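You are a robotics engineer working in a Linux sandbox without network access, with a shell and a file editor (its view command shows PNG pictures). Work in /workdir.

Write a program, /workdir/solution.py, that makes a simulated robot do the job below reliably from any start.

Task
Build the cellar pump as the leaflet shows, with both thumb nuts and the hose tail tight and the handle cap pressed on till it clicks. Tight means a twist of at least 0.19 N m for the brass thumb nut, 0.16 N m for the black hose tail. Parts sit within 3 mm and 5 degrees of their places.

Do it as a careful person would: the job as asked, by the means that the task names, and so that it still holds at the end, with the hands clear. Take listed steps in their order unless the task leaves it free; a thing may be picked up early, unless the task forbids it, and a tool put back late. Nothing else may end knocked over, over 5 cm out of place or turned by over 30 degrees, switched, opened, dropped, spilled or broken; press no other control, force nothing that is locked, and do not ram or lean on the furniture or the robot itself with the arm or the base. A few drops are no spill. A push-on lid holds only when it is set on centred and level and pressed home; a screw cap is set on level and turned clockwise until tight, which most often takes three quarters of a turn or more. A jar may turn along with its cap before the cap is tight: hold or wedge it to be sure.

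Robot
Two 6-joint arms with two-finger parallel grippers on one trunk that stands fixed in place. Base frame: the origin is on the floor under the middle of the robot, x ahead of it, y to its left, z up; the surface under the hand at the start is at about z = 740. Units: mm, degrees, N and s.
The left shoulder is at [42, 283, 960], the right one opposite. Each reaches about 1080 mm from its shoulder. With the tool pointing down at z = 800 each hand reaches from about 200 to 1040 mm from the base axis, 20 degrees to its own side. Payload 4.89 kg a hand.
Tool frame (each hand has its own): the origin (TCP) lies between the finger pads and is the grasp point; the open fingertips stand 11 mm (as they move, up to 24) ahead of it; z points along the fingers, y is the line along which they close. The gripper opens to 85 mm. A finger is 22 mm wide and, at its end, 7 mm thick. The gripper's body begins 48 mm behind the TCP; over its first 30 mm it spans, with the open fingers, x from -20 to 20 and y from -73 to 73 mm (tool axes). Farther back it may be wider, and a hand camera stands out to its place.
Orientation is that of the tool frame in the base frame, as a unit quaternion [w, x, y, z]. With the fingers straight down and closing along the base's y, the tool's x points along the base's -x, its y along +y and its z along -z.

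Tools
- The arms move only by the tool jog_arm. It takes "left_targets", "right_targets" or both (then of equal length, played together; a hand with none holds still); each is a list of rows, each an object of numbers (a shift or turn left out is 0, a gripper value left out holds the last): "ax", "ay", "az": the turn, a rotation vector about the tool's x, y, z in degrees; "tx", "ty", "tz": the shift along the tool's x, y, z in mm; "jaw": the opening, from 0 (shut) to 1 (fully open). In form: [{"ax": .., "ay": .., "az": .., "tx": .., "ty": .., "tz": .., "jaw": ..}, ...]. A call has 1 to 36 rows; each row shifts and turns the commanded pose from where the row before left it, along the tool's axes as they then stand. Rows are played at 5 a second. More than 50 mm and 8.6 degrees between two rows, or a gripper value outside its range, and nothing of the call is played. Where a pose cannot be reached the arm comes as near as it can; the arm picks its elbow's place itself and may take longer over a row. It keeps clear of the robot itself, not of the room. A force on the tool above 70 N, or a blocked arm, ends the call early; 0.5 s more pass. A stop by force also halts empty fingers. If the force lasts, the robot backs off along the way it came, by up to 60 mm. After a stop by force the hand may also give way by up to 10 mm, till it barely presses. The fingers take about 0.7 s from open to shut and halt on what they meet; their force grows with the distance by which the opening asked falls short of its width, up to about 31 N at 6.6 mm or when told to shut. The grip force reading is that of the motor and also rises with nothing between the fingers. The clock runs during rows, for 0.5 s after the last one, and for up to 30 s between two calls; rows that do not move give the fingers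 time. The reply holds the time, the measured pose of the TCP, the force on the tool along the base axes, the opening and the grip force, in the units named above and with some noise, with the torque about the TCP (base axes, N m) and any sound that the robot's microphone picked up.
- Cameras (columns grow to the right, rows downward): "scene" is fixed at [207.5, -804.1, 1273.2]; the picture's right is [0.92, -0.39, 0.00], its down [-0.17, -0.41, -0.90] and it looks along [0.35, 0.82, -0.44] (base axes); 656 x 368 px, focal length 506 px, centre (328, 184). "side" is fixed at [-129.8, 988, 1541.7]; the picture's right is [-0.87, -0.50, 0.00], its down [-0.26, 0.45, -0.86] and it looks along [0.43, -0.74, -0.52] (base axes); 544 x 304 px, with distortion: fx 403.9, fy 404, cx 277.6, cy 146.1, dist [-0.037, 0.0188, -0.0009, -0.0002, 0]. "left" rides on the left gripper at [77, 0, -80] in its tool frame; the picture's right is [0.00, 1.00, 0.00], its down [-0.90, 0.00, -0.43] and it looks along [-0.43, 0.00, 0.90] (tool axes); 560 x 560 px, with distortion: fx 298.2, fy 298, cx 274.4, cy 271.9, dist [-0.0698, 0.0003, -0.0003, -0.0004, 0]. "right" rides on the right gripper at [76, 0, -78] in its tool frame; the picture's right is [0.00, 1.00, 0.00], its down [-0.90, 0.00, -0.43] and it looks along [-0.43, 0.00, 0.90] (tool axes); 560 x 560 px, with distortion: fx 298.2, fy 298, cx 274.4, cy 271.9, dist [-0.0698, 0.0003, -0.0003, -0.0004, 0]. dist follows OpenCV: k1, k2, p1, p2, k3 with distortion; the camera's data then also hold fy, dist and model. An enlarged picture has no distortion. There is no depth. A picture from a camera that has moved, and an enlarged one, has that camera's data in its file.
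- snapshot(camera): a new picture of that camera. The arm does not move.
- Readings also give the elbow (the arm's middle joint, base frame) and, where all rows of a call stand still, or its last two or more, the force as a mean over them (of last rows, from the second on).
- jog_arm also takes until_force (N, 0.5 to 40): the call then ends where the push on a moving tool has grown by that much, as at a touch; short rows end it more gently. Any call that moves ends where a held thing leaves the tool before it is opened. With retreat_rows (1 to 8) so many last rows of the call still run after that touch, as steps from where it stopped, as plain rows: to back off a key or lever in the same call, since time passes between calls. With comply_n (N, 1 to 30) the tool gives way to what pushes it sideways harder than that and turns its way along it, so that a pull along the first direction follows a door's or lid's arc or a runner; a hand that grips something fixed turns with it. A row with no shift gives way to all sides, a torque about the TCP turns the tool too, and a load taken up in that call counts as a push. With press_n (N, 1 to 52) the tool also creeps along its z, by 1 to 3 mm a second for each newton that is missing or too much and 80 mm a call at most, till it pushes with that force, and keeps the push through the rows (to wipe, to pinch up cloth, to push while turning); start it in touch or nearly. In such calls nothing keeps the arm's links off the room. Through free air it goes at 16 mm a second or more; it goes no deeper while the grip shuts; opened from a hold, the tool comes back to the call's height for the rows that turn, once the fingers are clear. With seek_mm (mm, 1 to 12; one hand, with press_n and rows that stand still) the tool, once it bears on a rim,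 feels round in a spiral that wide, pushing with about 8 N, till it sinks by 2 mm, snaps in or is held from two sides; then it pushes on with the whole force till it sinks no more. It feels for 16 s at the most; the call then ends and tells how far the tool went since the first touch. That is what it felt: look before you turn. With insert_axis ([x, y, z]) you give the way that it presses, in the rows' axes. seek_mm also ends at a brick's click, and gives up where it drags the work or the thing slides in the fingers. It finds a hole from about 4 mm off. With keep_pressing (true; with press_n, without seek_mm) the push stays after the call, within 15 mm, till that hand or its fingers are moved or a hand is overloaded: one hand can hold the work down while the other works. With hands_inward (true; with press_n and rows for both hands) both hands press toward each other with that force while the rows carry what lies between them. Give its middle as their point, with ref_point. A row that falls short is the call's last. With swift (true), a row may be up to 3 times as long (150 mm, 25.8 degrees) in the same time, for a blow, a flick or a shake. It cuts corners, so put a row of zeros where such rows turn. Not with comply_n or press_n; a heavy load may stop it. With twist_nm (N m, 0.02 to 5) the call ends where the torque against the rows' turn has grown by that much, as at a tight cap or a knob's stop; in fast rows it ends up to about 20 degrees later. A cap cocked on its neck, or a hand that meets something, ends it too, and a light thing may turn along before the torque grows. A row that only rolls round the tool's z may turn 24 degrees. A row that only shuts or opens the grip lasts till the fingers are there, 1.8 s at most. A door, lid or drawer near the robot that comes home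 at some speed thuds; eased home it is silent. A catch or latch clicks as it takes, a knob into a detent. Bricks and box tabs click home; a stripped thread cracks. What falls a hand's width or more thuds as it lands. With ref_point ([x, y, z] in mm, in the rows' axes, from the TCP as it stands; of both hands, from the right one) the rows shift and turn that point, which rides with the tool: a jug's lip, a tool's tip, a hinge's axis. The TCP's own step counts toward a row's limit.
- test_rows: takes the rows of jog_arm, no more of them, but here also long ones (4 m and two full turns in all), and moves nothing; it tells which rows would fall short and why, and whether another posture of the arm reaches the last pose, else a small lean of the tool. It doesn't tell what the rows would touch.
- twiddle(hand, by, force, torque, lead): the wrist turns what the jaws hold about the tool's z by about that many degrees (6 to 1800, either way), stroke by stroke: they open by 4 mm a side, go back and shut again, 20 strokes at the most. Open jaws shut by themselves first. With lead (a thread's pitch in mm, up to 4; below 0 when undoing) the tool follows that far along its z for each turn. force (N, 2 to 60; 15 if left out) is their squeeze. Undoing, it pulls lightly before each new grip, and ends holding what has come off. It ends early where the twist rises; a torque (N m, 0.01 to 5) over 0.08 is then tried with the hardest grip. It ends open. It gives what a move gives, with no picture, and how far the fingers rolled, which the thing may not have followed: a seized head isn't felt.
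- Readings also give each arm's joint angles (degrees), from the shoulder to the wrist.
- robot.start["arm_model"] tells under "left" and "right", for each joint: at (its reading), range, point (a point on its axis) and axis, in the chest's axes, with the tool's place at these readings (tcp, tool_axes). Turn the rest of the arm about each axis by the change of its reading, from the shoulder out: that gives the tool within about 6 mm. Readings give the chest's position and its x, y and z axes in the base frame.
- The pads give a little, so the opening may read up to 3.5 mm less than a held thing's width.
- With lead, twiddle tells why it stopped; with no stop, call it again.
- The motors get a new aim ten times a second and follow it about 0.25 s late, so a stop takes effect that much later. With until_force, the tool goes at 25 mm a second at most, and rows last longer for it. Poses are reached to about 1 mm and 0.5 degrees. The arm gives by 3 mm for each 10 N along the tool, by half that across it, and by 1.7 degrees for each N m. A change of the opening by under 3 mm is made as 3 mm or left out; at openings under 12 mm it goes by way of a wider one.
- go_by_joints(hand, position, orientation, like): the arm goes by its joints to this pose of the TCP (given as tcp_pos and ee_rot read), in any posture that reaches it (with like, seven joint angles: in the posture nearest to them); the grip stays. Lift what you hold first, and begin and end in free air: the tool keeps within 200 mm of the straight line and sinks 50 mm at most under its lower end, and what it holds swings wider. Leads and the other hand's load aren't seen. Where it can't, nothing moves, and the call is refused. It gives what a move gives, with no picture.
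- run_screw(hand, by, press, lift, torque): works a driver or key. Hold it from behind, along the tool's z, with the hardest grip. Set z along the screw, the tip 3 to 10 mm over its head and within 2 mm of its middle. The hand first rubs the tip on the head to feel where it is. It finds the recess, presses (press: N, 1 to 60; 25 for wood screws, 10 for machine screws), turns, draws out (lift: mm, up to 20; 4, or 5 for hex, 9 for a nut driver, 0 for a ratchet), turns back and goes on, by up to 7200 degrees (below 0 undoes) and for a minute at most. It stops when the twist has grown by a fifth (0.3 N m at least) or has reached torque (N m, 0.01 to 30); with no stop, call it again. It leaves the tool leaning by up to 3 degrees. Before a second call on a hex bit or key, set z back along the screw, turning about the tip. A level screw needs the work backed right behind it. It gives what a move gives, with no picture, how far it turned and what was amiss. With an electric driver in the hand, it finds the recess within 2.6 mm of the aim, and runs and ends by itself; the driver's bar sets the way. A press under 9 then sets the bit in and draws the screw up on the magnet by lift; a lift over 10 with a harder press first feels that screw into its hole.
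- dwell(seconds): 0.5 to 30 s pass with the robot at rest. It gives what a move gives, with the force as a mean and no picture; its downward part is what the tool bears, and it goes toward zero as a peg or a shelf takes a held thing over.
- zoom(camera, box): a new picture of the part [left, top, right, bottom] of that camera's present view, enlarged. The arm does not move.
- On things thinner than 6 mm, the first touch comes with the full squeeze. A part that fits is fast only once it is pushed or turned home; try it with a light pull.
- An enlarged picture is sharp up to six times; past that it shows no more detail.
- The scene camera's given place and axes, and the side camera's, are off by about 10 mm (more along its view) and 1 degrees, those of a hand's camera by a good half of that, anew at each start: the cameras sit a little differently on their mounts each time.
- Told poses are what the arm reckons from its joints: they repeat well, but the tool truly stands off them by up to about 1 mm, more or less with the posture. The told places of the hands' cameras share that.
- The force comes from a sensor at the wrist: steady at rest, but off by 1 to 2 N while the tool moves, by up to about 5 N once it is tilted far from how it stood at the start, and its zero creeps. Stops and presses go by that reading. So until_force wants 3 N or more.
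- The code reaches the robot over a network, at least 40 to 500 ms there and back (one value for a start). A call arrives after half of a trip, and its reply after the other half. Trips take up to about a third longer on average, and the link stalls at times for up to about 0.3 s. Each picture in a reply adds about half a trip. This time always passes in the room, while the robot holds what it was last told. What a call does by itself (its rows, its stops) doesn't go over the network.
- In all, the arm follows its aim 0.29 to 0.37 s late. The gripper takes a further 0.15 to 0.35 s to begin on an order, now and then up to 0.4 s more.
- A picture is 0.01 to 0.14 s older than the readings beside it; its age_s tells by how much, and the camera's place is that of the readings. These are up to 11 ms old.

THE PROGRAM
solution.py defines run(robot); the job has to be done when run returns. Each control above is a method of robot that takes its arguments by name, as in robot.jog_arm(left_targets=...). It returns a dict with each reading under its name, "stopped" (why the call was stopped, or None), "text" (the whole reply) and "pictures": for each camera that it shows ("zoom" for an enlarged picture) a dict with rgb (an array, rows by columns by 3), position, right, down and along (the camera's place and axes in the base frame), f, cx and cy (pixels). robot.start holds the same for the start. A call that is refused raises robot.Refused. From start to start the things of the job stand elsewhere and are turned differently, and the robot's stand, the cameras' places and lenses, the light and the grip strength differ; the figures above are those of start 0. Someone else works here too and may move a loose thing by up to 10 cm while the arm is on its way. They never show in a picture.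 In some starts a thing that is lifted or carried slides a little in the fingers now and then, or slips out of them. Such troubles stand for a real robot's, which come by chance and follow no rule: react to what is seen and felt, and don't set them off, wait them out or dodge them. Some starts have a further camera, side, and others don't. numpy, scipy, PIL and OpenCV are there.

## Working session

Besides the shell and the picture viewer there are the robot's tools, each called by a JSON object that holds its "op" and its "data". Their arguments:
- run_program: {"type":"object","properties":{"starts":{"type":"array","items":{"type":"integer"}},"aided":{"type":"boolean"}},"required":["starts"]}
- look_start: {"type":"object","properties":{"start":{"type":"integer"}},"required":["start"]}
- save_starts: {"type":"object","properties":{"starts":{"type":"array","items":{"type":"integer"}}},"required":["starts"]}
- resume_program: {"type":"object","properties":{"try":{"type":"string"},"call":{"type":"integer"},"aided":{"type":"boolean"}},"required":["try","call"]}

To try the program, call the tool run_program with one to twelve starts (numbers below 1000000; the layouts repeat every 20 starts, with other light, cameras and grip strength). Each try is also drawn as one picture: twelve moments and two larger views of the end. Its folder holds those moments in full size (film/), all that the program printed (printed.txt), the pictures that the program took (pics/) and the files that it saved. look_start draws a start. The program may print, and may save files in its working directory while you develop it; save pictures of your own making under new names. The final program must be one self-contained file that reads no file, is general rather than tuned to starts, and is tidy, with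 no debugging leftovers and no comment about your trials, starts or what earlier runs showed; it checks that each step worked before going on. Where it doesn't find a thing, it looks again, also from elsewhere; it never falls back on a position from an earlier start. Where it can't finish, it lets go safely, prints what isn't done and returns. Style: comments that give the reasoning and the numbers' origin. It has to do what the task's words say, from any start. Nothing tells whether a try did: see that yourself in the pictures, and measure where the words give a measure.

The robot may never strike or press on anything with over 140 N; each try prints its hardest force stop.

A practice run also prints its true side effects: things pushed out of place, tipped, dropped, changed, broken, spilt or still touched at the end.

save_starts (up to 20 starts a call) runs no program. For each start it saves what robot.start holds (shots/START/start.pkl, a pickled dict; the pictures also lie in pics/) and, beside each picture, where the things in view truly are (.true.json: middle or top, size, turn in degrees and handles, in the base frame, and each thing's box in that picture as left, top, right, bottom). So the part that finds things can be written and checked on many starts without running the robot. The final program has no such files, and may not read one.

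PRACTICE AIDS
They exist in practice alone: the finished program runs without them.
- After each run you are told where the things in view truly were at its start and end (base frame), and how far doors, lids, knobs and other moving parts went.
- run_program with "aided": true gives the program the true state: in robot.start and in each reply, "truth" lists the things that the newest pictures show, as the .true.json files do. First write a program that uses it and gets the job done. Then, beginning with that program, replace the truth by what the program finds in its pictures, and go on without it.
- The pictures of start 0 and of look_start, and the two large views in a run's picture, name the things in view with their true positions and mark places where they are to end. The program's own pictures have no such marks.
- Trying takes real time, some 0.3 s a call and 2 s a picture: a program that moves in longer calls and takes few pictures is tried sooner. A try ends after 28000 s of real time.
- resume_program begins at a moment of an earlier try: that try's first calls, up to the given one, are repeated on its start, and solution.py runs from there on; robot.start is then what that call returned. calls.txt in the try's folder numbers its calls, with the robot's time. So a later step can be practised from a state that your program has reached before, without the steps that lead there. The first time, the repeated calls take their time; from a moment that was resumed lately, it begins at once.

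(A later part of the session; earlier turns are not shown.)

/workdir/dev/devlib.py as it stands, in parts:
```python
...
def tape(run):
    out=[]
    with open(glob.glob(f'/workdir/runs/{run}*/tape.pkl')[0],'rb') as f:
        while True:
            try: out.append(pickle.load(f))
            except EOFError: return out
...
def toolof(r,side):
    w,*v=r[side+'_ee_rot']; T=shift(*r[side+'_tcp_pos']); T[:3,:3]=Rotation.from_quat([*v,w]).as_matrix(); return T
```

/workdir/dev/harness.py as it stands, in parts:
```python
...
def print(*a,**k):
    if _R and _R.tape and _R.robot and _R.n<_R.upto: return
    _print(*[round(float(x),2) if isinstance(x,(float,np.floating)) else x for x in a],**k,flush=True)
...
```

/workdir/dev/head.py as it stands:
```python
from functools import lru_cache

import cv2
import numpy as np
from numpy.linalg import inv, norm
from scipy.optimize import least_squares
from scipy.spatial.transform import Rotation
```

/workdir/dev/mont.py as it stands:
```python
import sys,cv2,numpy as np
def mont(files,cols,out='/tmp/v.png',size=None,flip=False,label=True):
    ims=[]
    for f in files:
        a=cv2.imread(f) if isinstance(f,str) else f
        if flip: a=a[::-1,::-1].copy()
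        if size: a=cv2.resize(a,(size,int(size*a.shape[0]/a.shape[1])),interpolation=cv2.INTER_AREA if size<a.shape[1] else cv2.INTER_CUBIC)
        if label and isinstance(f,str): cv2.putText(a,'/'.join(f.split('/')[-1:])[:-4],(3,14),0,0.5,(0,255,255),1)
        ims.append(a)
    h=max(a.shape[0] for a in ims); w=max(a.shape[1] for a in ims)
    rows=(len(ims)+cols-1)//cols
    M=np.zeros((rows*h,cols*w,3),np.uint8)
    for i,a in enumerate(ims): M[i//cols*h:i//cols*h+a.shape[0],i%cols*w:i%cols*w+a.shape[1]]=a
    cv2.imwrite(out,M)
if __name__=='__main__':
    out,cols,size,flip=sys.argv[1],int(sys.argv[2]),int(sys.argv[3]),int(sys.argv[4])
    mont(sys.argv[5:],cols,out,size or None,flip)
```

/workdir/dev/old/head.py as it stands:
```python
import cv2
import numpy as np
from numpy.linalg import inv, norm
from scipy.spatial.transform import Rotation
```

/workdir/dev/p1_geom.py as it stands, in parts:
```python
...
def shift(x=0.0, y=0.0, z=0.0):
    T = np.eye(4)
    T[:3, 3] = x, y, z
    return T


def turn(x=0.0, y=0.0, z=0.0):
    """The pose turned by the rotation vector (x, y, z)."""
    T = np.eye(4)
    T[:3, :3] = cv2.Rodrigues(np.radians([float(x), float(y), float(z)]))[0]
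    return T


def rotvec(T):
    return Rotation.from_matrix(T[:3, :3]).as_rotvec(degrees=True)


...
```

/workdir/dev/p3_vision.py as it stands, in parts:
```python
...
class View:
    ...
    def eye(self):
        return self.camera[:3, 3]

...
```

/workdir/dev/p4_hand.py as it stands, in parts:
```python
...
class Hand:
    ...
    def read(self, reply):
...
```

View /workdir/runs/002_start0/leaf.png

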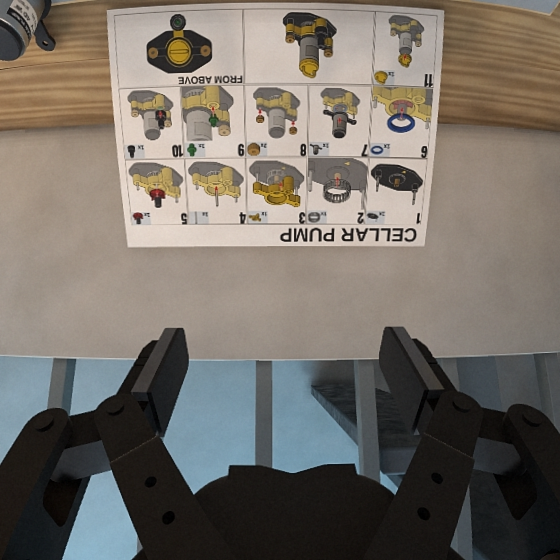

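View /tmp/v2.png

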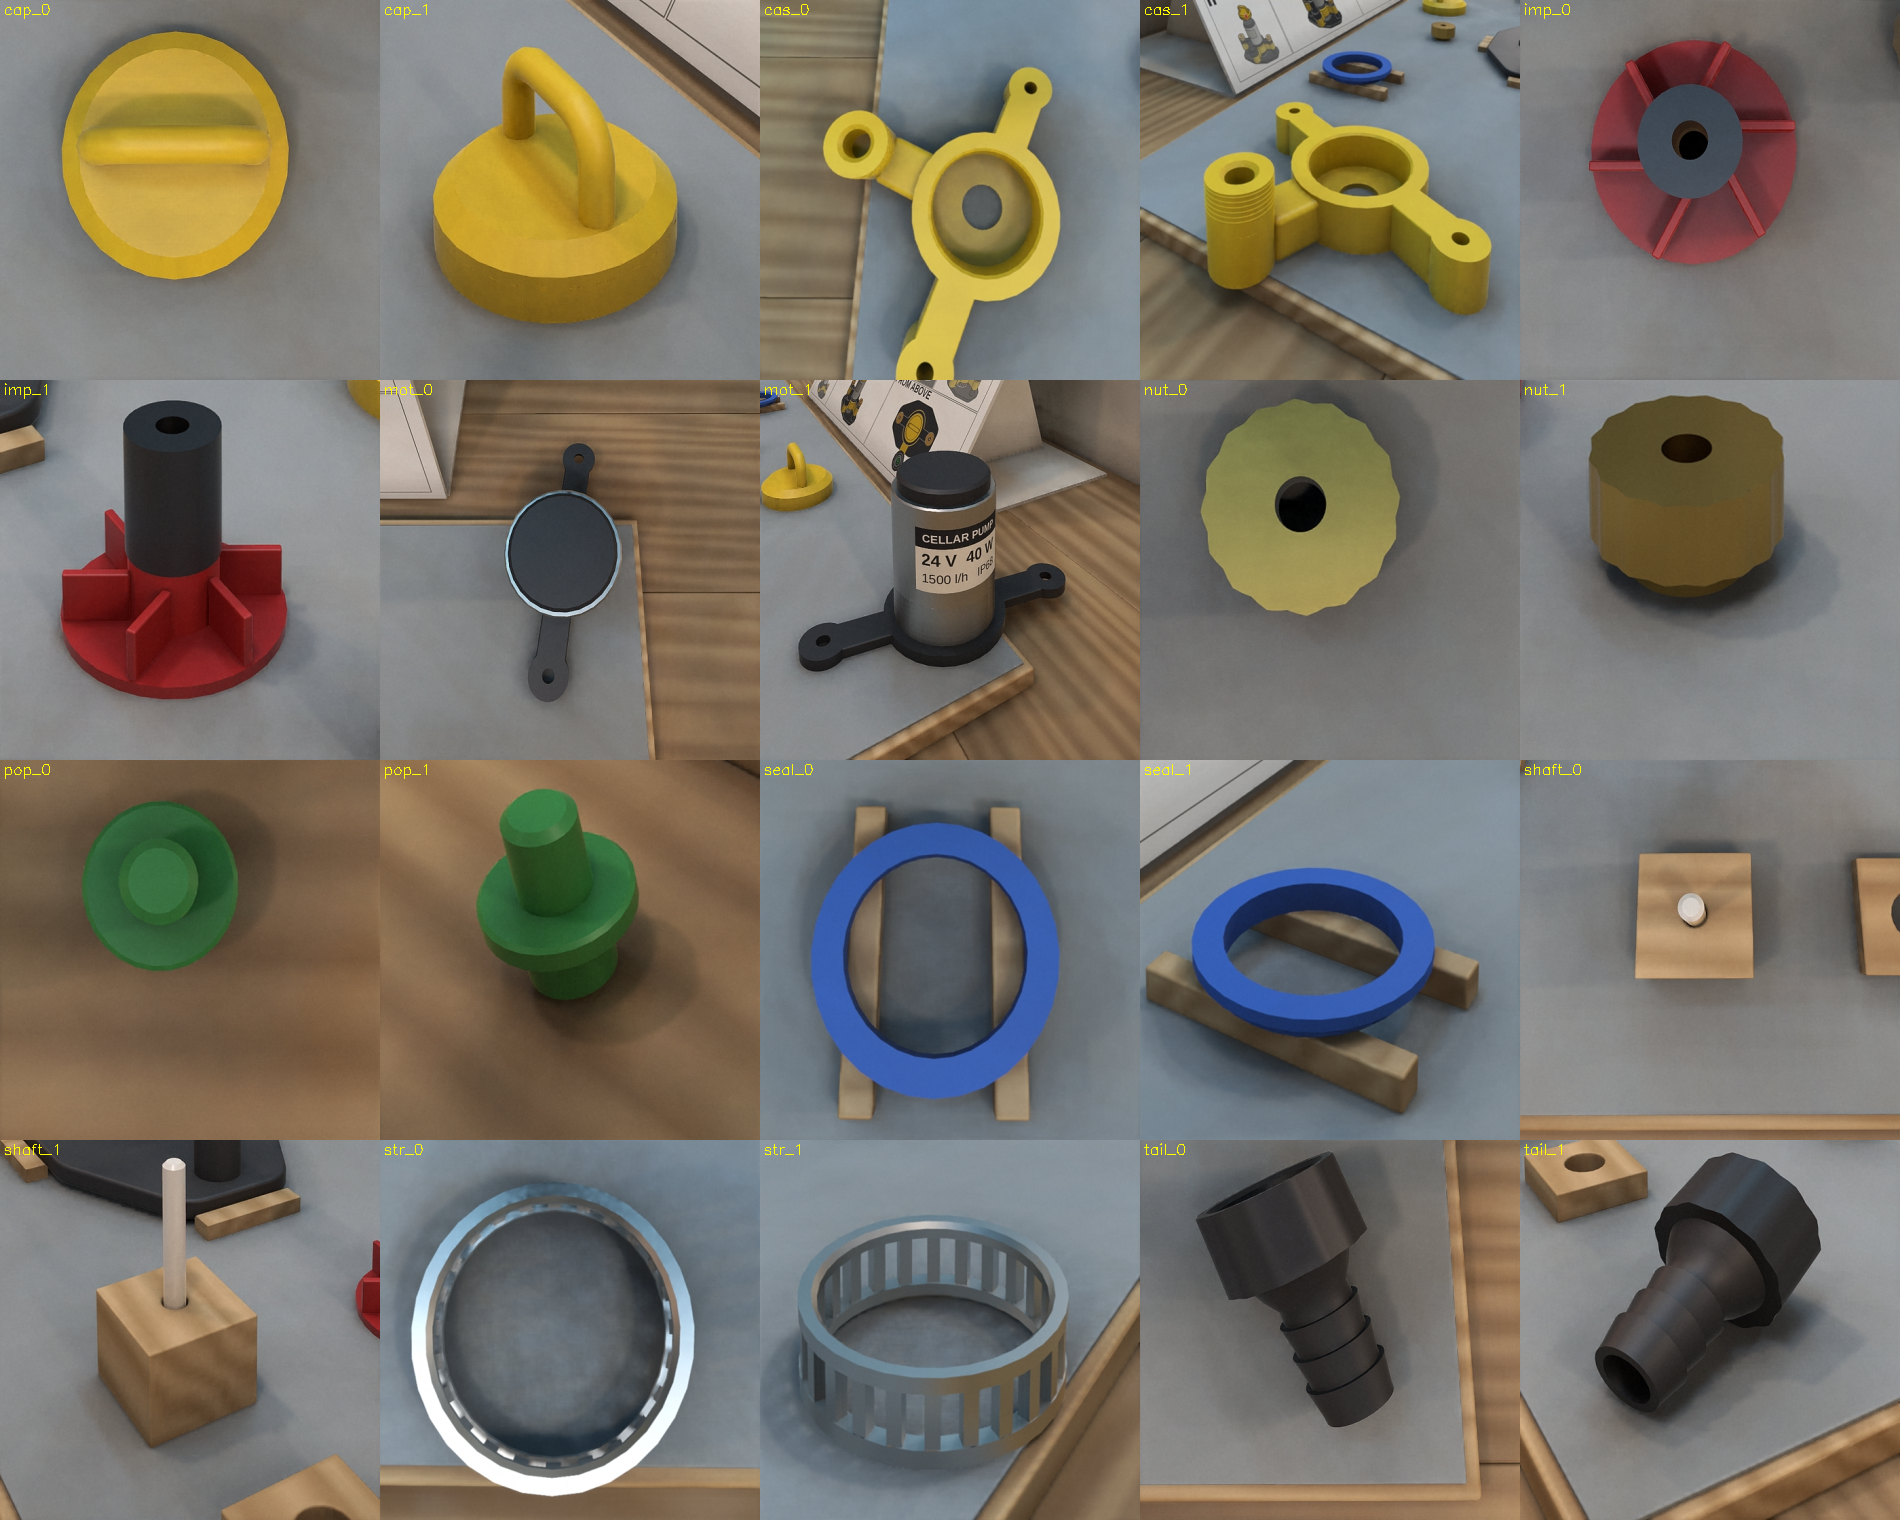

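```bash
cd /workdir; cat > /tmp/a.py <<'E'
exec(open('/workdir/dev/devlib.py').read())
t=tape('007')
for side in ('right','left'):
    C=toolof(t[0][2],side); prev=C
    for n,(name,kw,r) in enumerate(t):
        if name!='jog_arm' or side+'_targets' not in kw: continue
        D=np.eye(4)
        for row in kw[side+'_targets']:
            D=D@shift(row.get('tx',0),row.get('ty',0),row.get('tz',0))@turn(row.get('ax',0),row.get('ay',0),row.get('az',0))
        C=C@D; M=toolof(r,side); P=prev@D
        print(n,side[0],len(kw[side+'_targets']),'cmd',(P[:3,3]-prev[:3,3]).round(1),'| persist err',(M[:3,3]-C[:3,3]).round(1),rotvec(M@inv(C)).round(1),'| from meas',(M[:3,3]-P[:3,3]).round(1),rotvec(M@inv(P)).round(1),'S' if r['stopped'] else '', 'F' if 'until_force' in kw else '')
        prev=M
        if r['stopped']: C=M
E
python3 /tmp/a.py | head -170
```

```text
2 r 12 cmd [ 92.  293.7  20.8] | persist err [0.5 0.4 0. ] [ 0.1  0.1 -0.2] | from meas [0.5 0.4 0. ] [ 0.1  0.1 -0.2]  
4 r 7 cmd [  -0.5   -0.4 -100. ] | persist err [0.4 0.3 0.2] [ 0.2 -0.1  0.1] | from meas [ 0.1 -0.3  0.2] [ 0.1 -0.2  0.3]  
6 r 8 cmd [-84.    0.3  27. ] | persist err [0.  0.2 0.2] [ 0.  -0.1  0.1] | from meas [-0.3  0.2  0.2] [-0.2 -0.  -0.1]  
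8 r 10 cmd [ 84.2 -75.1 -36.3] | persist err [-0.3  0.   0.3] [0.  0.1 0. ] | from meas [-0.5 -0.2 -0.1] [ 0.   0.3 -0.1]  
10 r 18 cmd [-56.6   1.5   9. ] | persist err [-0.   0.2  0.3] [ 0.3  0.1 -0. ] | from meas [ 0.3  0.2 -0.1] [ 0.3 -0.  -0. ]  
12 r 24 cmd [  0.5 147.6   0.1] | persist err [0.4 0.5 0.7] [-0.2  0.1 -0.2] | from meas [ 0.3  0.3 -0.3] [-0.5  0.1 -0.2]  
14 r 19 cmd [-160.5 -595.   107.6] | persist err [ 0.4  0.3 -0.2] [ 0.3 -0.2  0.1] | from meas [ 2.3 -1.3 -3.4] [ 0.5 -0.3  0.3]  
118 r 14 cmd [  72.7  372.2 -172.9] | persist err [-0.2  1.7  1.1] [ 0.1 -0.3 -0.1] | from meas [-0.6  0.6 -0.6] [-0.1 -0.1 -0.2]  
119 r 2 cmd [0. 0. 0.] | persist err [-0.2  1.6  1.2] [ 0.1 -0.3 -0.1] | from meas [ 0.  -0.1  0.1] [ 0. -0. -0.]  
121 r 2 cmd [ 1.1 -0.5  1.2] | persist err [-0.2  1.6  1.2] [ 0.  -0.4  0.2] | from meas [-0.  -0.1  0. ] [-0.1 -0.1  0.3]  
122 r 8 cmd [  0.    0.1 -35. ] | persist err [0.2 1.5 1.4] [ 0.3 -0.3  0.1] | from meas [ 0.2 -0.1  0.2] [ 0.2  0.1 -0.1]  F
124 r 2 cmd [ 0.5  0.  -1.8] | persist err [-0.2  1.4  0.8] [ 0.5 -0.2 -0. ] | from meas [-0.4 -0.1 -0.6] [ 0.2  0.1 -0.1]  
125 r 2 cmd [0.4 0.1 0.6] | persist err [-0.8  1.4  1.3] [ 0.1 -0.3 -0.1] | from meas [-0.6 -0.   0.5] [-0.3 -0.1 -0.1]  
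126 r 2 cmd [ 0.6  0.  -0.5] | persist err [0.1 1.8 1. ] [ 0.3 -0.2  0.3] | from meas [ 0.9  0.4 -0.2] [0.1 0.1 0.5]  
127 r 2 cmd [-0.9 -0.4  0.2] | persist err [0.1 1.  0.9] [ 0.4 -0.1  0.1] | from meas [-0.  -0.8 -0.1] [ 0.1  0.1 -0.2]  
128 r 2 cmd [0. 0. 0.] | persist err [0.1 1.  0.9] [ 0.4 -0.1  0.1] | from meas [0. 0. 0.] [-0.  0. -0.]  
129 r 7 cmd [-0. -0. 45.] | persist err [-0.3  1.1  1.6] [ 0.4 -0.1  0.1] | from meas [-0.3  0.4  0.7] [-0.  0. -0.]  
131 r 6 cmd [-0.   0.  49.6] | persist err [-0.6  0.9  1. ] [ 0.4 -0.1  0.1] | from meas [-0.2  0.1 -0.6] [-0.  0. -0.]  
132 r 8 cmd [ 62.3 149.9   0.6] | persist err [-0.4  1.2  1.8] [ 0.4 -0.2  0.2] | from meas [ 0.4  0.2 -0.2] [ 0.1 -0.1  0.1]  
133 r 5 cmd [ -0.4  -0.2 -29.8] | persist err [-0.6  1.6  2. ] [ 0.5 -0.3  0.3] | from meas [-0.3  0.1  0.2] [ 0.1 -0.1  0.1]  
135 r 2 cmd [0.5 0.1 1.8] | persist err [-0.8  1.5  2.3] [ 0.2 -0.1  0.2] | from meas [-0.2 -0.1  0.3] [-0.3  0.2 -0. ]  
136 r 2 cmd [ 0.2  0.1 -0.3] | persist err [-0.3  1.8  1.6] [ 0.1 -0.4  0.2] | from meas [ 0.5  0.3 -0.7] [-0.1 -0.3 -0. ]  
137 r 2 cmd [-0.5 -0.3  0.7] | persist err [-0.8  1.7  2. ] [ 0.1 -0.6  0.2] | from meas [-0.5 -0.1  0.4] [-0.1 -0.3 -0. ]  
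138 r 2 cmd [ 0.5  0.1 -0.4] | persist err [-0.5  1.6  1.9] [ 0.3 -0.2  0.3] | from meas [ 0.4 -0.1 -0.1] [0.3 0.4 0.1]  
140 r 5 cmd [-1.   0.   0.6] | persist err [-0.6  1.1  1.6] [ 0.1 -0.   0.2] | from meas [-0.1 -0.5 -0.2] [-0.3  0.1 -0.1]  
141 r 2 cmd [0.1 0.5 0.2] | persist err [-0.7  0.6  1.3] [ 0.  -0.3  0. ] | from meas [-0.2 -0.5 -0.3] [-0.1 -0.3 -0.1]  
142 r 2 cmd [0.2 0.5 0.3] | persist err [-0.   1.5  2. ] [ 0.3  0.  -0.2] | from meas [0.7 1.  0.8] [ 0.3  0.4 -0.2]  
143 r 2 cmd [-0.7 -1.  -0.8] | persist err [-0.   1.2  1.9] [ 0.2 -0.3  0.2] | from meas [ 0.  -0.3 -0.1] [-0.1 -0.3  0.4]  
145 r 5 cmd [-0.5  0.4  0.2] | persist err [-0.5  1.5  1.3] [ 0.2 -0.3  0.3] | from meas [-0.5  0.3 -0.6] [-0.1 -0.   0. ]  
146 r 2 cmd [ 0.5 -0.3  0.6] | persist err [-0.7  0.7  1.8] [ 0.1 -0.3  0.3] | from meas [-0.1 -0.8  0.5] [-0.1 -0.   0. ]  
147 r 2 cmd [ 0.1  0.8 -0.5] | persist err [-0.4  1.6  2.1] [ 0.1 -0.3  0.3] | from meas [0.3 0.9 0.2] [-0.1 -0.   0. ]  
148 r 2 cmd [-0.3 -0.9 -0.2] | persist err [-0.8  1.1  1.5] [ 0.  -0.3  0.3] | from meas [-0.4 -0.6 -0.6] [-0.1 -0.   0. ]  
149 r 11 cmd [  0.4   0.6 -53.4] | persist err [-1.   1.4 21.2] [-0.  -0.3  0.3] | from meas [-0.5  0.3 19.7] [-0.1 -0.   0. ] S F
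151 r 2 cmd [0. 0. 0.] | persist err [0.1 0.  0. ] [ 0. -0.  0.] | from meas [0.1 0.  0. ] [ 0. -0.  0.]  
152 r 7 cmd [-0.  0. 45.] | persist err [0.5 0.2 0.2] [ 0. -0.  0.] | from meas [0.4 0.2 0.2] [ 0. -0.  0.]  
154 r 8 cmd [  16.9 -129.2  -45.4] | persist err [ 0.6  0.4 -0.1] [ 0.1  0.  -0.2] | from meas [ 0.1  0.2 -0.3] [ 0.1  0.  -0.2]  
155 r 5 cmd [ -0.1  -0.2 -19.7] | persist err [ 0.3  0.6 -0.4] [ 0.2  0.  -0.3] | from meas [-0.3  0.2 -0.4] [ 0.1  0.  -0.2]  
156 r 2 cmd [0. 0. 0.] | persist err [ 0.4 -0.4 -0.3] [ 0.2  0.  -0.3] | from meas [ 0.1 -1.   0.1] [-0.  0. -0.]  
158 r 2 cmd [0.6 0.6 2.5] | persist err [0.4 0.3 0.2] [0.3 0.  0.1] | from meas [0.  0.6 0.5] [0.1 0.  0.4]  
159 r 8 cmd [ -0.   -0.6 -35.5] | persist err [ 0.1  0.  -0.1] [ 0.5  0.  -0.1] | from meas [-0.3 -0.5 -0.3] [ 0.1  0.  -0.2]  F
161 r 2 cmd [0.4 0.6 0.1] | persist err [ 0.7 -0.1 -0.2] [ 0.1 -0.1 -0.3] | from meas [ 0.6 -0.1 -0.1] [-0.3 -0.1 -0.2]  
162 r 2 cmd [-0.6  0.1  0.1] | persist err [ 1.3 -0.3 -0.3] [ 0.2 -0.1  0.1] | from meas [ 0.6 -0.2 -0.1] [0.1 0.  0.4]  
163 r 2 cmd [-0.6  0.2  0.1] | persist err [ 0.6 -0.  -0.4] [ 0.4 -0.1  0.1] | from meas [-0.6  0.3 -0.1] [ 0.1  0.  -0.1]  
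164 r 2 cmd [ 0.6 -0.3  0.1] | persist err [ 1.  -0.2  0.6] [ 0.5 -0.1  0. ] | from meas [ 0.4 -0.1  1. ] [ 0.1  0.  -0.1]  
165 r 2 cmd [0. 0. 0.] | persist err [ 0.9 -0.1  0.6] [ 0.5 -0.1  0. ] | from meas [-0.1  0.1  0. ] [-0.  0. -0.]  
166 r 7 cmd [-0.  0. 45.] | persist err [ 0.9 -0.2 -0.2] [ 0.5 -0.1  0. ] | from meas [ 0.1  0.2 -0.8] [-0.  0. -0.]  
168 r 7 cmd [ -0.   -0.  101.8] | persist err [ 0.4 -0.7 -0.1] [ 0.5 -0.1  0. ] | from meas [-0.4  0.3  0.1] [-0.  0. -0.]  
169 r 7 cmd [-13.8 129.   -0.1] | persist err [ 1.  -0.   0.7] [ 0.1  0.1 -0.1] | from meas [ 0.7  0.7 -0.3] [-0.4  0.1 -0.1]  
170 r 6 cmd [ -0.7  -0.7 -59.7] | persist err [1.  0.1 0.3] [ 0.3 -0.  -0.2] | from meas [-0.  -0.1 -0.4] [ 0.2 -0.1 -0.1]  
172 r 2 cmd [ 1.3 -0.6  3.4] | persist err [0.9 0.1 0.5] [ 0.2 -0.2 -0.2] | from meas [-0.   0.   0.3] [-0.1 -0.1 -0. ]  
173 r 2 cmd [ 0.  -0.  -0.3] | persist err [1.2 0.1 0.4] [ 0.   0.2 -0.3] | from meas [ 0.3  0.  -0.1] [-0.2  0.3 -0.1]  
174 r 2 cmd [-0.3 -0.   0.1] | persist err [1.6 0.  0.1] [0.4 0.1 0.1] | from meas [ 0.4 -0.1 -0.3] [ 0.4 -0.   0.5]  
175 r 2 cmd [-0.4  0.1  0.3] | persist err [ 1.6 -0.   0.7] [ 0.3 -0.1  0.1] | from meas [-0.  -0.1  0.7] [-0.1 -0.2 -0. ]  
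177 r 2 cmd [ 0.1 -0.1 -0.5] | persist err [ 1.4 -0.  -0.2] [ 0.1 -0.3  0.1] | from meas [-0.2  0.  -0.9] [-0.2 -0.2  0. ]  
178 r 2 cmd [ 0.2 -0.   0.9] | persist err [ 1.4 -0.2 -0. ] [0.2 0.3 0.1] | from meas [ 0.  -0.2  0.1] [0.1 0.6 0. ]  
179 r 2 cmd [-0.   0.2 -0.1] | persist err [ 1.4 -0.1  0.4] [0.  0.1 0. ] | from meas [0.  0.1 0.4] [-0.2 -0.2 -0.1]  
180 r 2 cmd [-0.  -0.1 -0.4] | persist err [ 1.5 -0.2  0.8] [ 0.3  0.2 -0.1] | from meas [ 0.1 -0.1  0.3] [ 0.3  0.  -0.1]  
181 r 12 cmd [ -0.1   0.1 -57.3] | persist err [ 2.1  0.4 23.2] [ 0.6  0.2 -0.2] | from meas [ 0.8  0.3 22.4] [ 0.3  0.  -0.1] S F
183 r 2 cmd [0. 0. 0.] | persist err [-1.   0.1  0.4] [-0.3 -0.2  0.1] | from meas [-1.   0.1  0.4] [-0.3 -0.2  0.1]  
184 r 7 cmd [-0.  0. 44.] | persist err [-1.3  0.4  0.3] [-0.5 -0.2  0.1] | from meas [-0.1 -0.  -0.1] [-0.1  0.  -0. ]  
186 r 17 cmd [-141.8 -519.1  129.9] | persist err [-1.   0.6  2.6] [-0.3 -0.2  0.2] | from meas [-0.2 -0.5 -1.3] [0.1 0.  0.1]  
1 l 13 cmd [-160.2  332.2    2.8] | persist err [-0.4 -0.1 -0.3] [-0.  0. -0.] | from meas [-0.4 -0.1 -0.3] [-0.  0. -0.]  
15 l 17 cmd [ 217.9 -520.8   -2.5] | persist err [-0.6 -0.1 -0.3] [0.1 0.  0. ] | from meas [-0.2  0.   0. ] [0.1 0.  0. ]  
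17 l 7 cmd [   0.2   -0.  -100. ] | persist err [-1.1 -0.3 -0.1] [0.2 0.  0. ] | from meas [-0.6 -0.4  0.2] [0.1 0.  0. ]  
19 l 8 cmd [-83.7   0.4  27.1] | persist err [-1.3 -0.1 -0. ] [ 0.1 -0.1 -0.3] | from meas [-0.2  0.3  0.1] [-0.2 -0.1 -0.3]  
21 l 10 cmd [ 84.5  75.  -36.1] | persist err [-0.9 -0.5 -0.4] [-0.1 -0.   0.1] | from meas [ 0.  -0.1 -0.6] [-0.1  0.1  0.3]  
23 l 18 cmd [ -57.2 -149.4    9.3] | persist err [-1.3 -0.1 -0.7] [-0.2  0.2  0.3] | from meas [-0.6  0.5 -0.5] [-0.1  0.2  0.2]  
25 l 24 cmd [  0.9 148.1   0.5] | persist err [-0.9  0.3 -1.2] [-0.   0.2 -0.2] | from meas [1.1 0.3 0. ] [ 0.2 -0.  -0.4]  
27 l 14 cmd [-31.7  61.2 -92.2] | persist err [-1.1 -0.5 -0.9] [-0.  -0.1 -0.1] | from meas [-0.1 -0.8  0.2] [-0.  -0.2  0.1]  
28 l 6 cmd [  0.1   0.8 -50.2] | persist err [-0.8 -0.8  5.4] [-1.8 -0.6 -0.5] | from meas [ 0.3 -0.3  6.3] [-1.8 -0.6 -0.5]  
29 l 2 cmd [0. 0. 0.] | persist err [-0.8 -0.7  5.5] [-1.8 -0.8 -0.5] | from meas [0.  0.1 0.1] [-0.  -0.1  0. ]  
30 l 20 cmd [ -0.3   0.2 -38.4] | persist err [ 0.1 -2.6 43.3] [-4.1 -1.7 -1. ] | from meas [ 0.4 -0.7 37.8] [-2.3 -0.9 -0.5] S F
32 l 2 cmd [-0.   0.1 10. ] | persist err [0.2 0.  0.4] [0.3 0.1 0. ] | from meas [0.2 0.  0.4] [0.3 0.1 0. ]  
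33 l 6 cmd [-0.  0. 60.] | persist err [ 0.  -0.2  0.3] [0.3 0.1 0. ] | from meas [-0.3  0.1 -0.1] [0. 0. 0.]  
34 l 5 cmd [-0.3  0.5  0.1] | persist err [0.6 0.2 0. ] [ 0.3 -0.1  0.2] | from meas [ 0.6  0.4 -0.3] [-0.  -0.2  0.2]  
35 l 6 cmd [ -0.6  -0.4 -75.9] | persist err [ 1.7 -0.7  6. ] [-1.6 -0.3 -0.2] | from meas [ 0.9 -1.3  6. ] [-1.9 -0.2 -0.5]  
36 l 2 cmd [0. 0. 0.] | persist err [ 2.3 -4.  11.6] [-2.1 -1.3 -0.5] | from meas [ 0.6 -3.3  5.6] [-0.5 -0.9 -0.2]  
37 l 22 cmd [ -1.5   4.6 -43.6] | persist err [  4.7 -10.1  54.2] [-4.6 -2.2 -1.2] | from meas [ 1.4 -4.6 42.8] [-2.5 -0.9 -0.8] S F
39 l 2 cmd [-0.  0. 10.] | persist err [0.7 0.5 0.2] [0.1 0.  0.1] | from meas [0.7 0.5 0.2] [0.1 0.  0.1]  
40 l 5 cmd [-2.1  4.1 -1. ] | persist err [0.6 0.1 0.4] [ 0.2  0.  -0.1] | from meas [-0.1 -0.4  0.2] [ 0.1  0.  -0.2]  
41 l 5 cmd [  0.1   0.4 -20.2] | persist err [-0.1  0.3 -0.1] [-0.   0.1  0. ] | from meas [-0.7  0.1 -0.5] [-0.2  0.1  0.1]  
42 l 2 cmd [0. 0. 0.] | persist err [ 0.8  0.9 -0.1] [-0.   0.1  0. ] | from meas [0.9 0.6 0. ] [-0.  0. -0.]  
43 l 16 cmd [ -0.2  -0.7 -31.5] | persist err [ 0.6  1.3 20.1] [-0.1  0.2  0.1] | from meas [-0.1  0.4 20.2] [-0.1  0.1  0.1] S F
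45 l 2 cmd [ 0. -0. 10.] | persist err [-0.1  0.   0.1] [-0.1 -0.1  0. ] | from meas [-0.1  0.   0.1] [-0.1 -0.1  0. ]  
46 l 2 cmd [ 0.2 -0.4  1.7] | persist err [-0.3  0.1  0. ] [-0.3 -0.   0.1] | from meas [-0.2  0.1 -0.1] [-0.2  0.1  0.1]  
47 l 2 cmd [0. 0. 0.] | persist err [-0.3  0.   0. ] [0.2 0.1 0.1] | from meas [ 0.  -0.1  0. ] [ 0.6  0.1 -0. ]  
48 l 16 cmd [  0.2   0.  -31.9] | persist err [-0.6  0.7 21.1] [0.6 0.3 0.2] | from meas [-0.2  0.5 21.1] [0.3 0.2 0.1] S F
50 l 2 cmd [ 0.  0. 10.] | persist err [ 0.  -0.4  0. ] [-0.6 -0.2  0. ] | from meas [ 0.  -0.4  0. ] [-0.6 -0.2  0. ]  
51 l 2 cmd [ 0.2 -0.1  0.9] | persist err [-0.2 -0.2  0.2] [-0.3 -0.1 -0.3] | from meas [-0.2  0.2  0.2] [ 0.2  0.1 -0.3]  
52 l 2 cmd [0. 0. 0.] | persist err [-0.2 -0.2  0.2] [-0.3 -0.1 -0.3] | from meas [0. 0. 0.] [0. 0. 0.]  
53 l 17 cmd [  0.2  -0.2 -32.2] | persist err [-0.1 -0.2 20.9] [-0.1  0.  -0.7] | from meas [ 0.   0.2 20.7] [ 0.2  0.1 -0.3] S F
55 l 2 cmd [ 0.  0. 10.] | persist err [-0.2 -0.2  0.2] [ 0.  -0.   0.5] | from meas [-0.2 -0.2  0.2] [ 0.  -0.   0.5]  
56 l 5 cmd [ 0.   0.  25.6] | persist err [ 0.2 -0.1  0.3] [ 0.  -0.   0.5] | from meas [0.4 0.1 0.1] [ 0. -0.  0.]  
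57 l 7 cmd [-102.2   36.9   -0.1] | persist err [ 0.1 -0.9 -0.7] [-0.  -0.5  0.1] | from meas [ 0.2 -0.  -1.1] [-0.  -0.5 -0.3]  
58 l 2 cmd [0. 0. 0.] | persist err [ 0.  -1.1 -0.6] [-0.  -0.5  0.1] | from meas [-0.1 -0.2  0.1] [ 0.  0. -0.]  
60 l 7 cmd [ -0.1   0.2 -34. ] | persist err [ 0.1 -1.1 -1. ] [-0.3 -0.4  0.3] | from meas [-0.2  0.  -0.4] [-0.2  0.   0.2]  F
62 l 2 cmd [ 0.2 -0.   0.4] | persist err [-0.  -1.2 -0.4] [-0.  -0.2  0.5] | from meas [-0.1 -0.1  0.5] [0.2 0.2 0.2]  
63 l 2 cmd [ 0.1  0.1 -0.5] | persist err [-0.1 -1.2 -0.8] [ 0.2 -0.   0.2] | from meas [-0.1  0.  -0.4] [ 0.2  0.2 -0.3]  
64 l 2 cmd [0. 0. 0.] | persist err [-0.  -1.3 -0.6] [ 0.  -0.   0.2] | from meas [ 0.1 -0.1  0.2] [-0.2  0.   0. ]  
65 l 7 cmd [ 0.  0. 45.] | persist err [ 0.3 -0.9 -0.3] [ 0.1 -0.   0.2] | from meas [0.3 0.4 0.3] [ 0.1 -0.  -0. ]  
67 l 6 cmd [ 0.  0. 60.] | persist err [-0.  -1.1 -0.5] [ 0.1 -0.   0.2] | from meas [-0.3 -0.  -0.2] [-0.  0. -0.]  
68 l 9 cmd [ 112.1 -171.1    0.2] | persist err [ 0.1 -1.  -0.2] [-0.  -0.3  0.4] | from meas [-0.3 -0.2  0.6] [-0.1 -0.3  0.3]  
69 l 6 cmd [  0.3   0.2 -61.7] | persist err [ 0.9 -0.9 -0.2] [-0.2 -0.4  0.2] | from meas [0.5 0.2 0. ] [-0.2 -0.1 -0.2]  
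71 l 2 cmd [-0.5 -0.1 -0. ] | persist err [ 0.4 -1.3 -0.3] [ 0.2 -0.4  0.2] | from meas [-0.5 -0.5 -0.1] [ 0.5  0.  -0. ]  
72 l 2 cmd [0.5 0.5 0.1] | persist err [ 0.6 -0.4 -0.5] [-0.  -0.   0.2] | from meas [ 0.2  0.9 -0.2] [-0.2  0.3 -0. ]  
73 l 2 cmd [-0.2 -0.9  0.2] | persist err [ 1.  -0.5  0.2] [ 0.  -0.1  0.2] | from meas [ 0.4 -0.1  0.7] [ 0.  -0.1 -0. ]  
74 l 2 cmd [-0.4  0.1 -0.7] | persist err [ 0.8 -1.  -0.3] [ 0.  -0.2  0.2] | from meas [-0.2 -0.5 -0.6] [ 0.  -0.1 -0. ]  
76 l 2 cmd [0.2 0.5 0.6] | persist err [ 0.2 -0.4 -0. ] [ 0.  -0.3  0.2] | from meas [-0.5  0.6  0.3] [ 0.  -0.1 -0. ]  
77 l 2 cmd [ 0.5 -0.6 -0.3] | persist err [ 0.8 -0.4  0.2] [ 0.  -0.4  0.2] | from meas [ 0.6 -0.1  0.2] [ 0.  -0.1 -0. ]  
78 l 2 cmd [-0.6  0.1 -0.2] | persist err [ 0.6 -0.7  0.5] [ 0.  -0.5  0.2] | from meas [-0.2 -0.3  0.3] [ 0.  -0.1 -0. ]  
79 l 2 cmd [ 0.2  0.3 -0.3] | persist err [ 0.6 -0.8  0.7] [-0.2 -0.2  0.2] | from meas [-0.  -0.1  0.2] [-0.2  0.3 -0. ]  
81 l 2 cmd [ 0.   0.1 -0.2] | persist err [ 0.3 -1.   0.9] [-0.2 -0.3  0.2] | from meas [-0.2 -0.2  0.1] [ 0.  -0.1  0. ]  
82 l 2 cmd [ 0.2  0.2 -0.1] | persist err [ 1.1 -0.7  0.8] [-0.2 -0.4  0.2] | from meas [ 0.8  0.3 -0.1] [ 0.  -0.1  0. ]  
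83 l 2 cmd [-0.8 -0.3  0.1] | persist err [ 0.9 -0.8  0.5] [-0.1 -0.4  0.2] | from meas [-0.2 -0.2 -0.3] [ 0.  -0.1  0. ]  
84 l 2 cmd [0.2 0.2 0.3] | persist err [ 0.7 -0.9  0.2] [-0.1 -0.5  0.2] | from meas [-0.2 -0.1 -0.3] [ 0.  -0.1  0. ]  
85 l 8 cmd [  0.2   0.1 -36.7] | persist err [ 0.8 -0.9  3. ] [-0.1 -0.6  0.2] | from meas [-0.2  0.1  2.8] [ 0.  -0.1  0. ] S F
87 l 2 cmd [0. 0. 0.] | persist err [0. 0. 0.] [ 0.2  0.4 -0. ] | from meas [0. 0. 0.] [ 0.2  0.4 -0. ]  
88 l 6 cmd [ 0. -0. 40.] | persist err [ 0.4 -0.3  0.4] [ 0.2  0.4 -0. ] | from meas [ 0.1 -0.1  0.4] [-0. -0. -0.]  
90 l 6 cmd [ 0.  0. 60.] | persist err [ 0.4 -0.2 -0.5] [ 0.2  0.4 -0. ] | from meas [-0.4  0.3 -0.9] [-0. -0. -0.]  
91 l 14 cmd [ 95.2 240.9   0.9] | persist err [ 0.3  0.3 -0.1] [ 0.1  0.4 -0. ] | from meas [-0.1  0.5  0.1] [-0.2 -0.1 -0. ]  
92 l 6 cmd [  0.1  -0.5 -60.2] | persist err [0.  0.1 0.1] [-0.1  0.3 -0. ] | from meas [ 0.1 -0.2  0.2] [-0.2 -0.1 -0. ]  
93 l 2 cmd [0. 0. 0.] | persist err [0.  0.1 0.2] [-0.1  0.3 -0. ] | from meas [0.  0.  0.1] [-0. -0.  0.]  
95 l 11 cmd [ -0.1   0.2 -54.3] | persist err [ 0.2 -0.   0.6] [ 0.3  0.5 -0. ] | from meas [ 0.5 -0.1  0.4] [ 0.3  0.2 -0. ]  F
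97 l 2 cmd [-0.5  0.1 -0.4] | persist err [0.6 0.1 1. ] [ 0.2  0.6 -0.1] | from meas [0.4 0.1 0.5] [-0.1  0.  -0.1]  
98 l 2 cmd [-0.4 -0.1 -0.5] | persist err [0.2 0.1 0.3] [ 0.2  0.2 -0.1] | from meas [-0.4  0.1 -0.7] [-0.  -0.4 -0. ]  
99 l 2 cmd [ 0.4 -0.1  0.7] | persist err [-0.3  0.2  0.8] [ 0.1  0.3 -0.1] | from meas [-0.5  0.1  0.6] [-0.1  0.  -0.1]  
100 l 2 cmd [ 0.5 -0.1 -0.6] | persist err [0.1 0.6 0.3] [-0.1  0.3 -0.2] | from meas [ 0.5  0.4 -0.5] [-0.1  0.  -0.1]  
101 l 2 cmd [0. 0. 0.] | persist err [0.3 0.2 0.5] [-0.1  0.2 -0. ] | from meas [ 0.2 -0.4  0.2] [-0.  -0.1  0.2]  
102 l 7 cmd [ 0.  0. 45.] | persist err [0.6 0.5 0.4] [-0.1  0.2 -0. ] | from meas [ 0.1  0.2 -0.1] [-0.  0.  0.]  
104 l 6 cmd [ 0.   0.  71.5] | persist err [0.6 0.4 0.4] [-0.2  0.3 -0. ] | from meas [-0.2 -0.2 -0. ] [-0.1  0.2 -0. ]  
105 l 16 cmd [ -95.3 -241.1    0. ] | persist err [ 1.1 -0.   0.5] [ 0.2  0.2 -0.1] | from meas [ 0.6 -0.5 -1.1] [ 0.3 -0.1 -0.1]  
106 l 5 cmd [ -0.6   0.5 -28.9] | persist err [0.8 0.  0. ] [ 0.5  0.1 -0.1] | from meas [-0.1 -0.  -0.5] [ 0.3 -0.1 -0.1]  
108 l 2 cmd [0.2 0.  0.5] | persist err [ 0.6 -0.2  0.2] [0.3 0.3 0.3] | from meas [-0.3 -0.2  0.2] [-0.2  0.2  0.4]  
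109 l 2 cmd [ 0.3  0.2 -0.2] | persist err [ 0.3 -0.5 -0.1] [0.  0.4 0.2] | from meas [-0.3 -0.3 -0.3] [-0.3  0.1 -0.1]  
110 l 2 cmd [0.3 0.3 0.3] | persist err [ 1.2 -0.4 -0.2] [0.5 0.1 0.2] | from meas [ 0.8  0.2 -0.1] [ 0.5 -0.3 -0.1]  
111 l 2 cmd [-0.8 -0.2  0.1] | persist err [ 1.3 -0.4 -0.1] [0.1 0.2 0.1] | from meas [ 0.1 -0.   0.1] [-0.4  0.  -0.1]  
112 l 13 cmd [ -0.1   0.  -61.1] | persist err [ 1.5 -0.4  4.4] [-0.   0.3 -0.1] | from meas [ 0.3 -0.   4.5] [-0.2  0.1 -0.2] S F
114 l 2 cmd [0. 0. 0.] | persist err [0. 0. 0.] [-0.1 -0.1  0. ] | from meas [0. 0. 0.] [-0.1 -0.1  0. ]  
115 l 7 cmd [ 0. -0. 64.] | persist err [-0.9  0.2 -0.1] [-0.1 -0.1  0. ] | from meas [-0.7  0.1 -0.1] [ 0.  0. -0.]  
117 l 17 cmd [-139.8  519.3  165.7] | persist err [-1.5 -0.7  1.7] [ 0.  -0.3 -0. ] | from meas [-0.2 -1.   2.8] [ 0.1 -0.1  0. ]  
187 l 16 cmd [ 273.2 -369.8 -214.8] | persist err [-1.2 -0.8  1.9] [ 0.  -0.1 -0. ] | from meas [-0.7 -0.3 -0.8] [ 0.   0.1 -0. ]  
188 l 2 cmd [0. 0. 0.] | persist err [-1.2 -0.7  2. ] [ 0.  -0.3 -0. ] | from meas [0.  0.1 0.1] [ 0.  -0.1  0. ]  
190 l 7 cmd [  0.7   0.2 -34.3] | persist err [-0.4 -0.5  2.6] [ 0.  -0.1 -0. ] | from meas [0.7 0.1 0.6] [0.  0.1 0. ]  F
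192 l 2 cmd [-0.7 -0.1 -0.6] | persist err [-0.5 -0.8  2.3] [ 0.  -0.1 -0. ] | from meas [-0.1 -0.3 -0.4] [0. 0. 0.]  
193 l 2 cmd [0.1 0.3 0.4] | persist err [-0.5 -1.1  2.8] [ 0.  -0.1 -0. ] | from meas [ 0.  -0.3  0.5] [0. 0. 0.]  
194 l 2 cmd [ 0.   0.3 -0.5] | persist err [-1.1 -0.2  2.4] [ 0.  -0.1 -0. ] | from meas [-0.6  0.9 -0.4] [0. 0. 0.]  
195 l 2 cmd [ 0.6 -0.9  0.4] | persist err [-0.8 -1.2  2.2] [ 0.  -0.1 -0. ] | from meas [ 0.3 -1.  -0.2] [0. 0. 0.]  
196 l 2 cmd [0. 0. 0.] | persist err [-0.8 -0.9  2.2] [ 0.  -0.1 -0. ] | from meas [0.  0.3 0. ] [0. 0. 0.]  
197 l 7 cmd [ 0.  0. 45.] | persist err [-0.8 -1.2  2.8] [ 0.  -0.1 -0. ] | from meas [ 0.1 -0.2  0.6] [0. 0. 0.]  
```

```bash
cd /workdir; cat > /tmp/a.py <<'E'
exec(open('/workdir/dev/devlib.py').read())
t=tape('007')
for side,rng in (('left',range(69,86)),('left',range(190,215)),('right',range(133,149)),('right',range(170,181))):
    for n in rng:
        name,kw,r=t[n]
        if name!='jog_arm' or side+'_targets' not in kw: continue
        rows=kw[side+'_targets']; s=np.array([[row.get(k,0) for k in ('tx','ty','tz','ax','ay','az')] for row in rows]).sum(0)
        print(n,side[0],len(rows),s.round(2),r[side+'_tcp_pos'],r[side+'_ee_rot'],r[side+'_joint angles'],r['t'])
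print(t[72][2]['text'])
print(t[72][2].keys())
E
python3 /tmp/a.py
```

```text
69 l 6 [-0.5   0.57 61.71 -0.28  0.19  0.25] [660.6, 6.4, 820.5] [-0.001, -0.254, 0.967, -0.005] [23.8, 42.3, 0.0, 80.5, 123.0, 89.5, 53.2] 124.2
71 l 2 [ 0.47  0.13  0.02 -0.15  0.05 -0.  ] [659.6, 5.8, 820.4] [-0.001, -0.254, 0.967, 0.0] [24.0, 42.4, 0.0, 80.2, 122.5, 89.9, 53.4] 125.5
72 l 2 [-0.69  0.16 -0.08  0.41  0.2  -0.  ] [660.3, 7.2, 820.3] [-0.005, -0.254, 0.967, -0.005] [23.6, 42.3, 0.0, 80.4, 122.5, 89.2, 53.0] 126.5
73 l 2 [ 0.61 -0.71 -0.17 -0.03 -0.39  0.  ] [660.5, 6.2, 821.2] [-0.001, -0.254, 0.967, -0.004] [23.8, 42.2, 0.0, 80.5, 122.9, 89.6, 53.2] 127.6
74 l 2 [ 0.29  0.26  0.72 -0.04  0.08 -0.  ] [659.9, 5.8, 819.9] [-0.001, -0.254, 0.967, -0.004] [23.9, 42.3, 0.0, 80.6, 123.1, 89.6, 53.2] 128.7
76 l 2 [-0.43  0.31 -0.59 -0.04  0.08 -0.  ] [659.6, 6.9, 820.8] [-0.001, -0.254, 0.967, -0.004] [23.8, 42.1, 0.0, 80.7, 123.1, 89.5, 53.2] 130.0
77 l 2 [-0.15 -0.79  0.32 -0.04  0.08 -0.  ] [660.7, 6.2, 820.7] [-0.001, -0.254, 0.967, -0.004] [23.8, 42.3, 0.0, 80.4, 123.0, 89.6, 53.2] 131.1
78 l 2 [ 0.46  0.36  0.22 -0.04  0.08 -0.  ] [659.9, 6.0, 820.8] [-0.001, -0.254, 0.967, -0.004] [23.9, 42.2, 0.0, 80.6, 123.0, 89.6, 53.2] 132.2
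79 l 2 [-0.33  0.14  0.32 -0.04  0.08 -0.  ] [660.1, 6.2, 820.7] [-0.005, -0.254, 0.967, -0.005] [23.7, 42.4, 0.0, 80.3, 122.5, 89.2, 53.1] 133.3
81 l 2 [-0.06  0.06  0.22 -0.03 -0.39  0.  ] [659.9, 6.1, 820.6] [-0.001, -0.254, 0.967, -0.004] [23.9, 42.3, 0.0, 80.6, 123.1, 89.6, 53.2] 134.6
82 l 2 [-0.28  0.05  0.12 -0.04  0.08  0.  ] [660.9, 6.6, 820.4] [-0.001, -0.254, 0.967, -0.004] [23.8, 42.3, 0.0, 80.4, 123.0, 89.5, 53.2] 135.6
83 l 2 [ 0.83  0.1  -0.08 -0.04  0.08  0.  ] [659.9, 6.1, 820.2] [-0.001, -0.254, 0.967, -0.004] [23.9, 42.3, 0.0, 80.6, 123.1, 89.6, 53.2] 136.7
84 l 2 [-0.28  0.05 -0.28 -0.04  0.08  0.  ] [659.9, 6.2, 820.2] [-0.001, -0.254, 0.967, -0.004] [23.9, 42.3, 0.0, 80.6, 123.1, 89.6, 53.2] 137.8
85 l 8 [-0.4   0.22 36.72 -0.04  0.08  0.  ] [659.9, 6.4, 786.3] [-0.001, -0.254, 0.967, -0.004] [23.8, 44.9, 0.0, 81.6, 126.6, 89.6, 53.2] 140.2
190 l 7 [-0.7   0.2  34.33  0.    0.    0.  ] [793.7, 155.1, 785.4] [-0.001, 0.0, 1.0, 0.0] [9.9, 51.2, 0.0, 69.4, 120.5, 89.9, 10.0] 292.0
192 l 2 [ 0.7  -0.1   0.63  0.   -0.11  0.  ] [792.9, 154.7, 784.4] [0.0, 0.0, 1.0, 0.0] [10.0, 51.1, 0.0, 69.6, 120.7, 89.9, 10.0] 293.2
193 l 2 [-0.1   0.3  -0.37  0.   -0.    0.  ] [793.0, 154.7, 785.3] [0.0, 0.0, 1.0, 0.0] [10.0, 51.1, 0.0, 69.6, 120.6, 89.9, 10.0] 294.3
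194 l 2 [ 0.    0.3   0.53  0.   -0.    0.  ] [792.4, 155.9, 784.4] [0.0, 0.0, 1.0, 0.0] [9.9, 51.0, 0.0, 69.8, 120.8, 89.9, 9.9] 295.4
195 l 2 [-0.6  -0.9  -0.37  0.   -0.    0.  ] [793.3, 154.0, 784.6] [0.0, 0.0, 1.0, 0.0] [10.0, 51.2, 0.0, 69.4, 120.6, 90.0, 10.0] 296.5
196 l 2 [0. 0. 0. 0. 0. 0.] [793.3, 154.3, 784.6] [0.0, 0.0, 1.0, 0.0] [10.0, 51.2, 0.0, 69.5, 120.7, 90.0, 10.0] 298.4
197 l 7 [  0.   0. -45.   0.  -0.   0.] [793.4, 154.1, 830.2] [0.0, 0.0, 1.0, 0.0] [10.0, 48.0, 0.0, 68.0, 116.0, 90.0, 10.0] 300.5Traceback (most recent call last):
  File "/tmp/a.py", line 5, in <module>
    name,kw,r=t[n]
              ~^^^
IndexError: list index out of range
```

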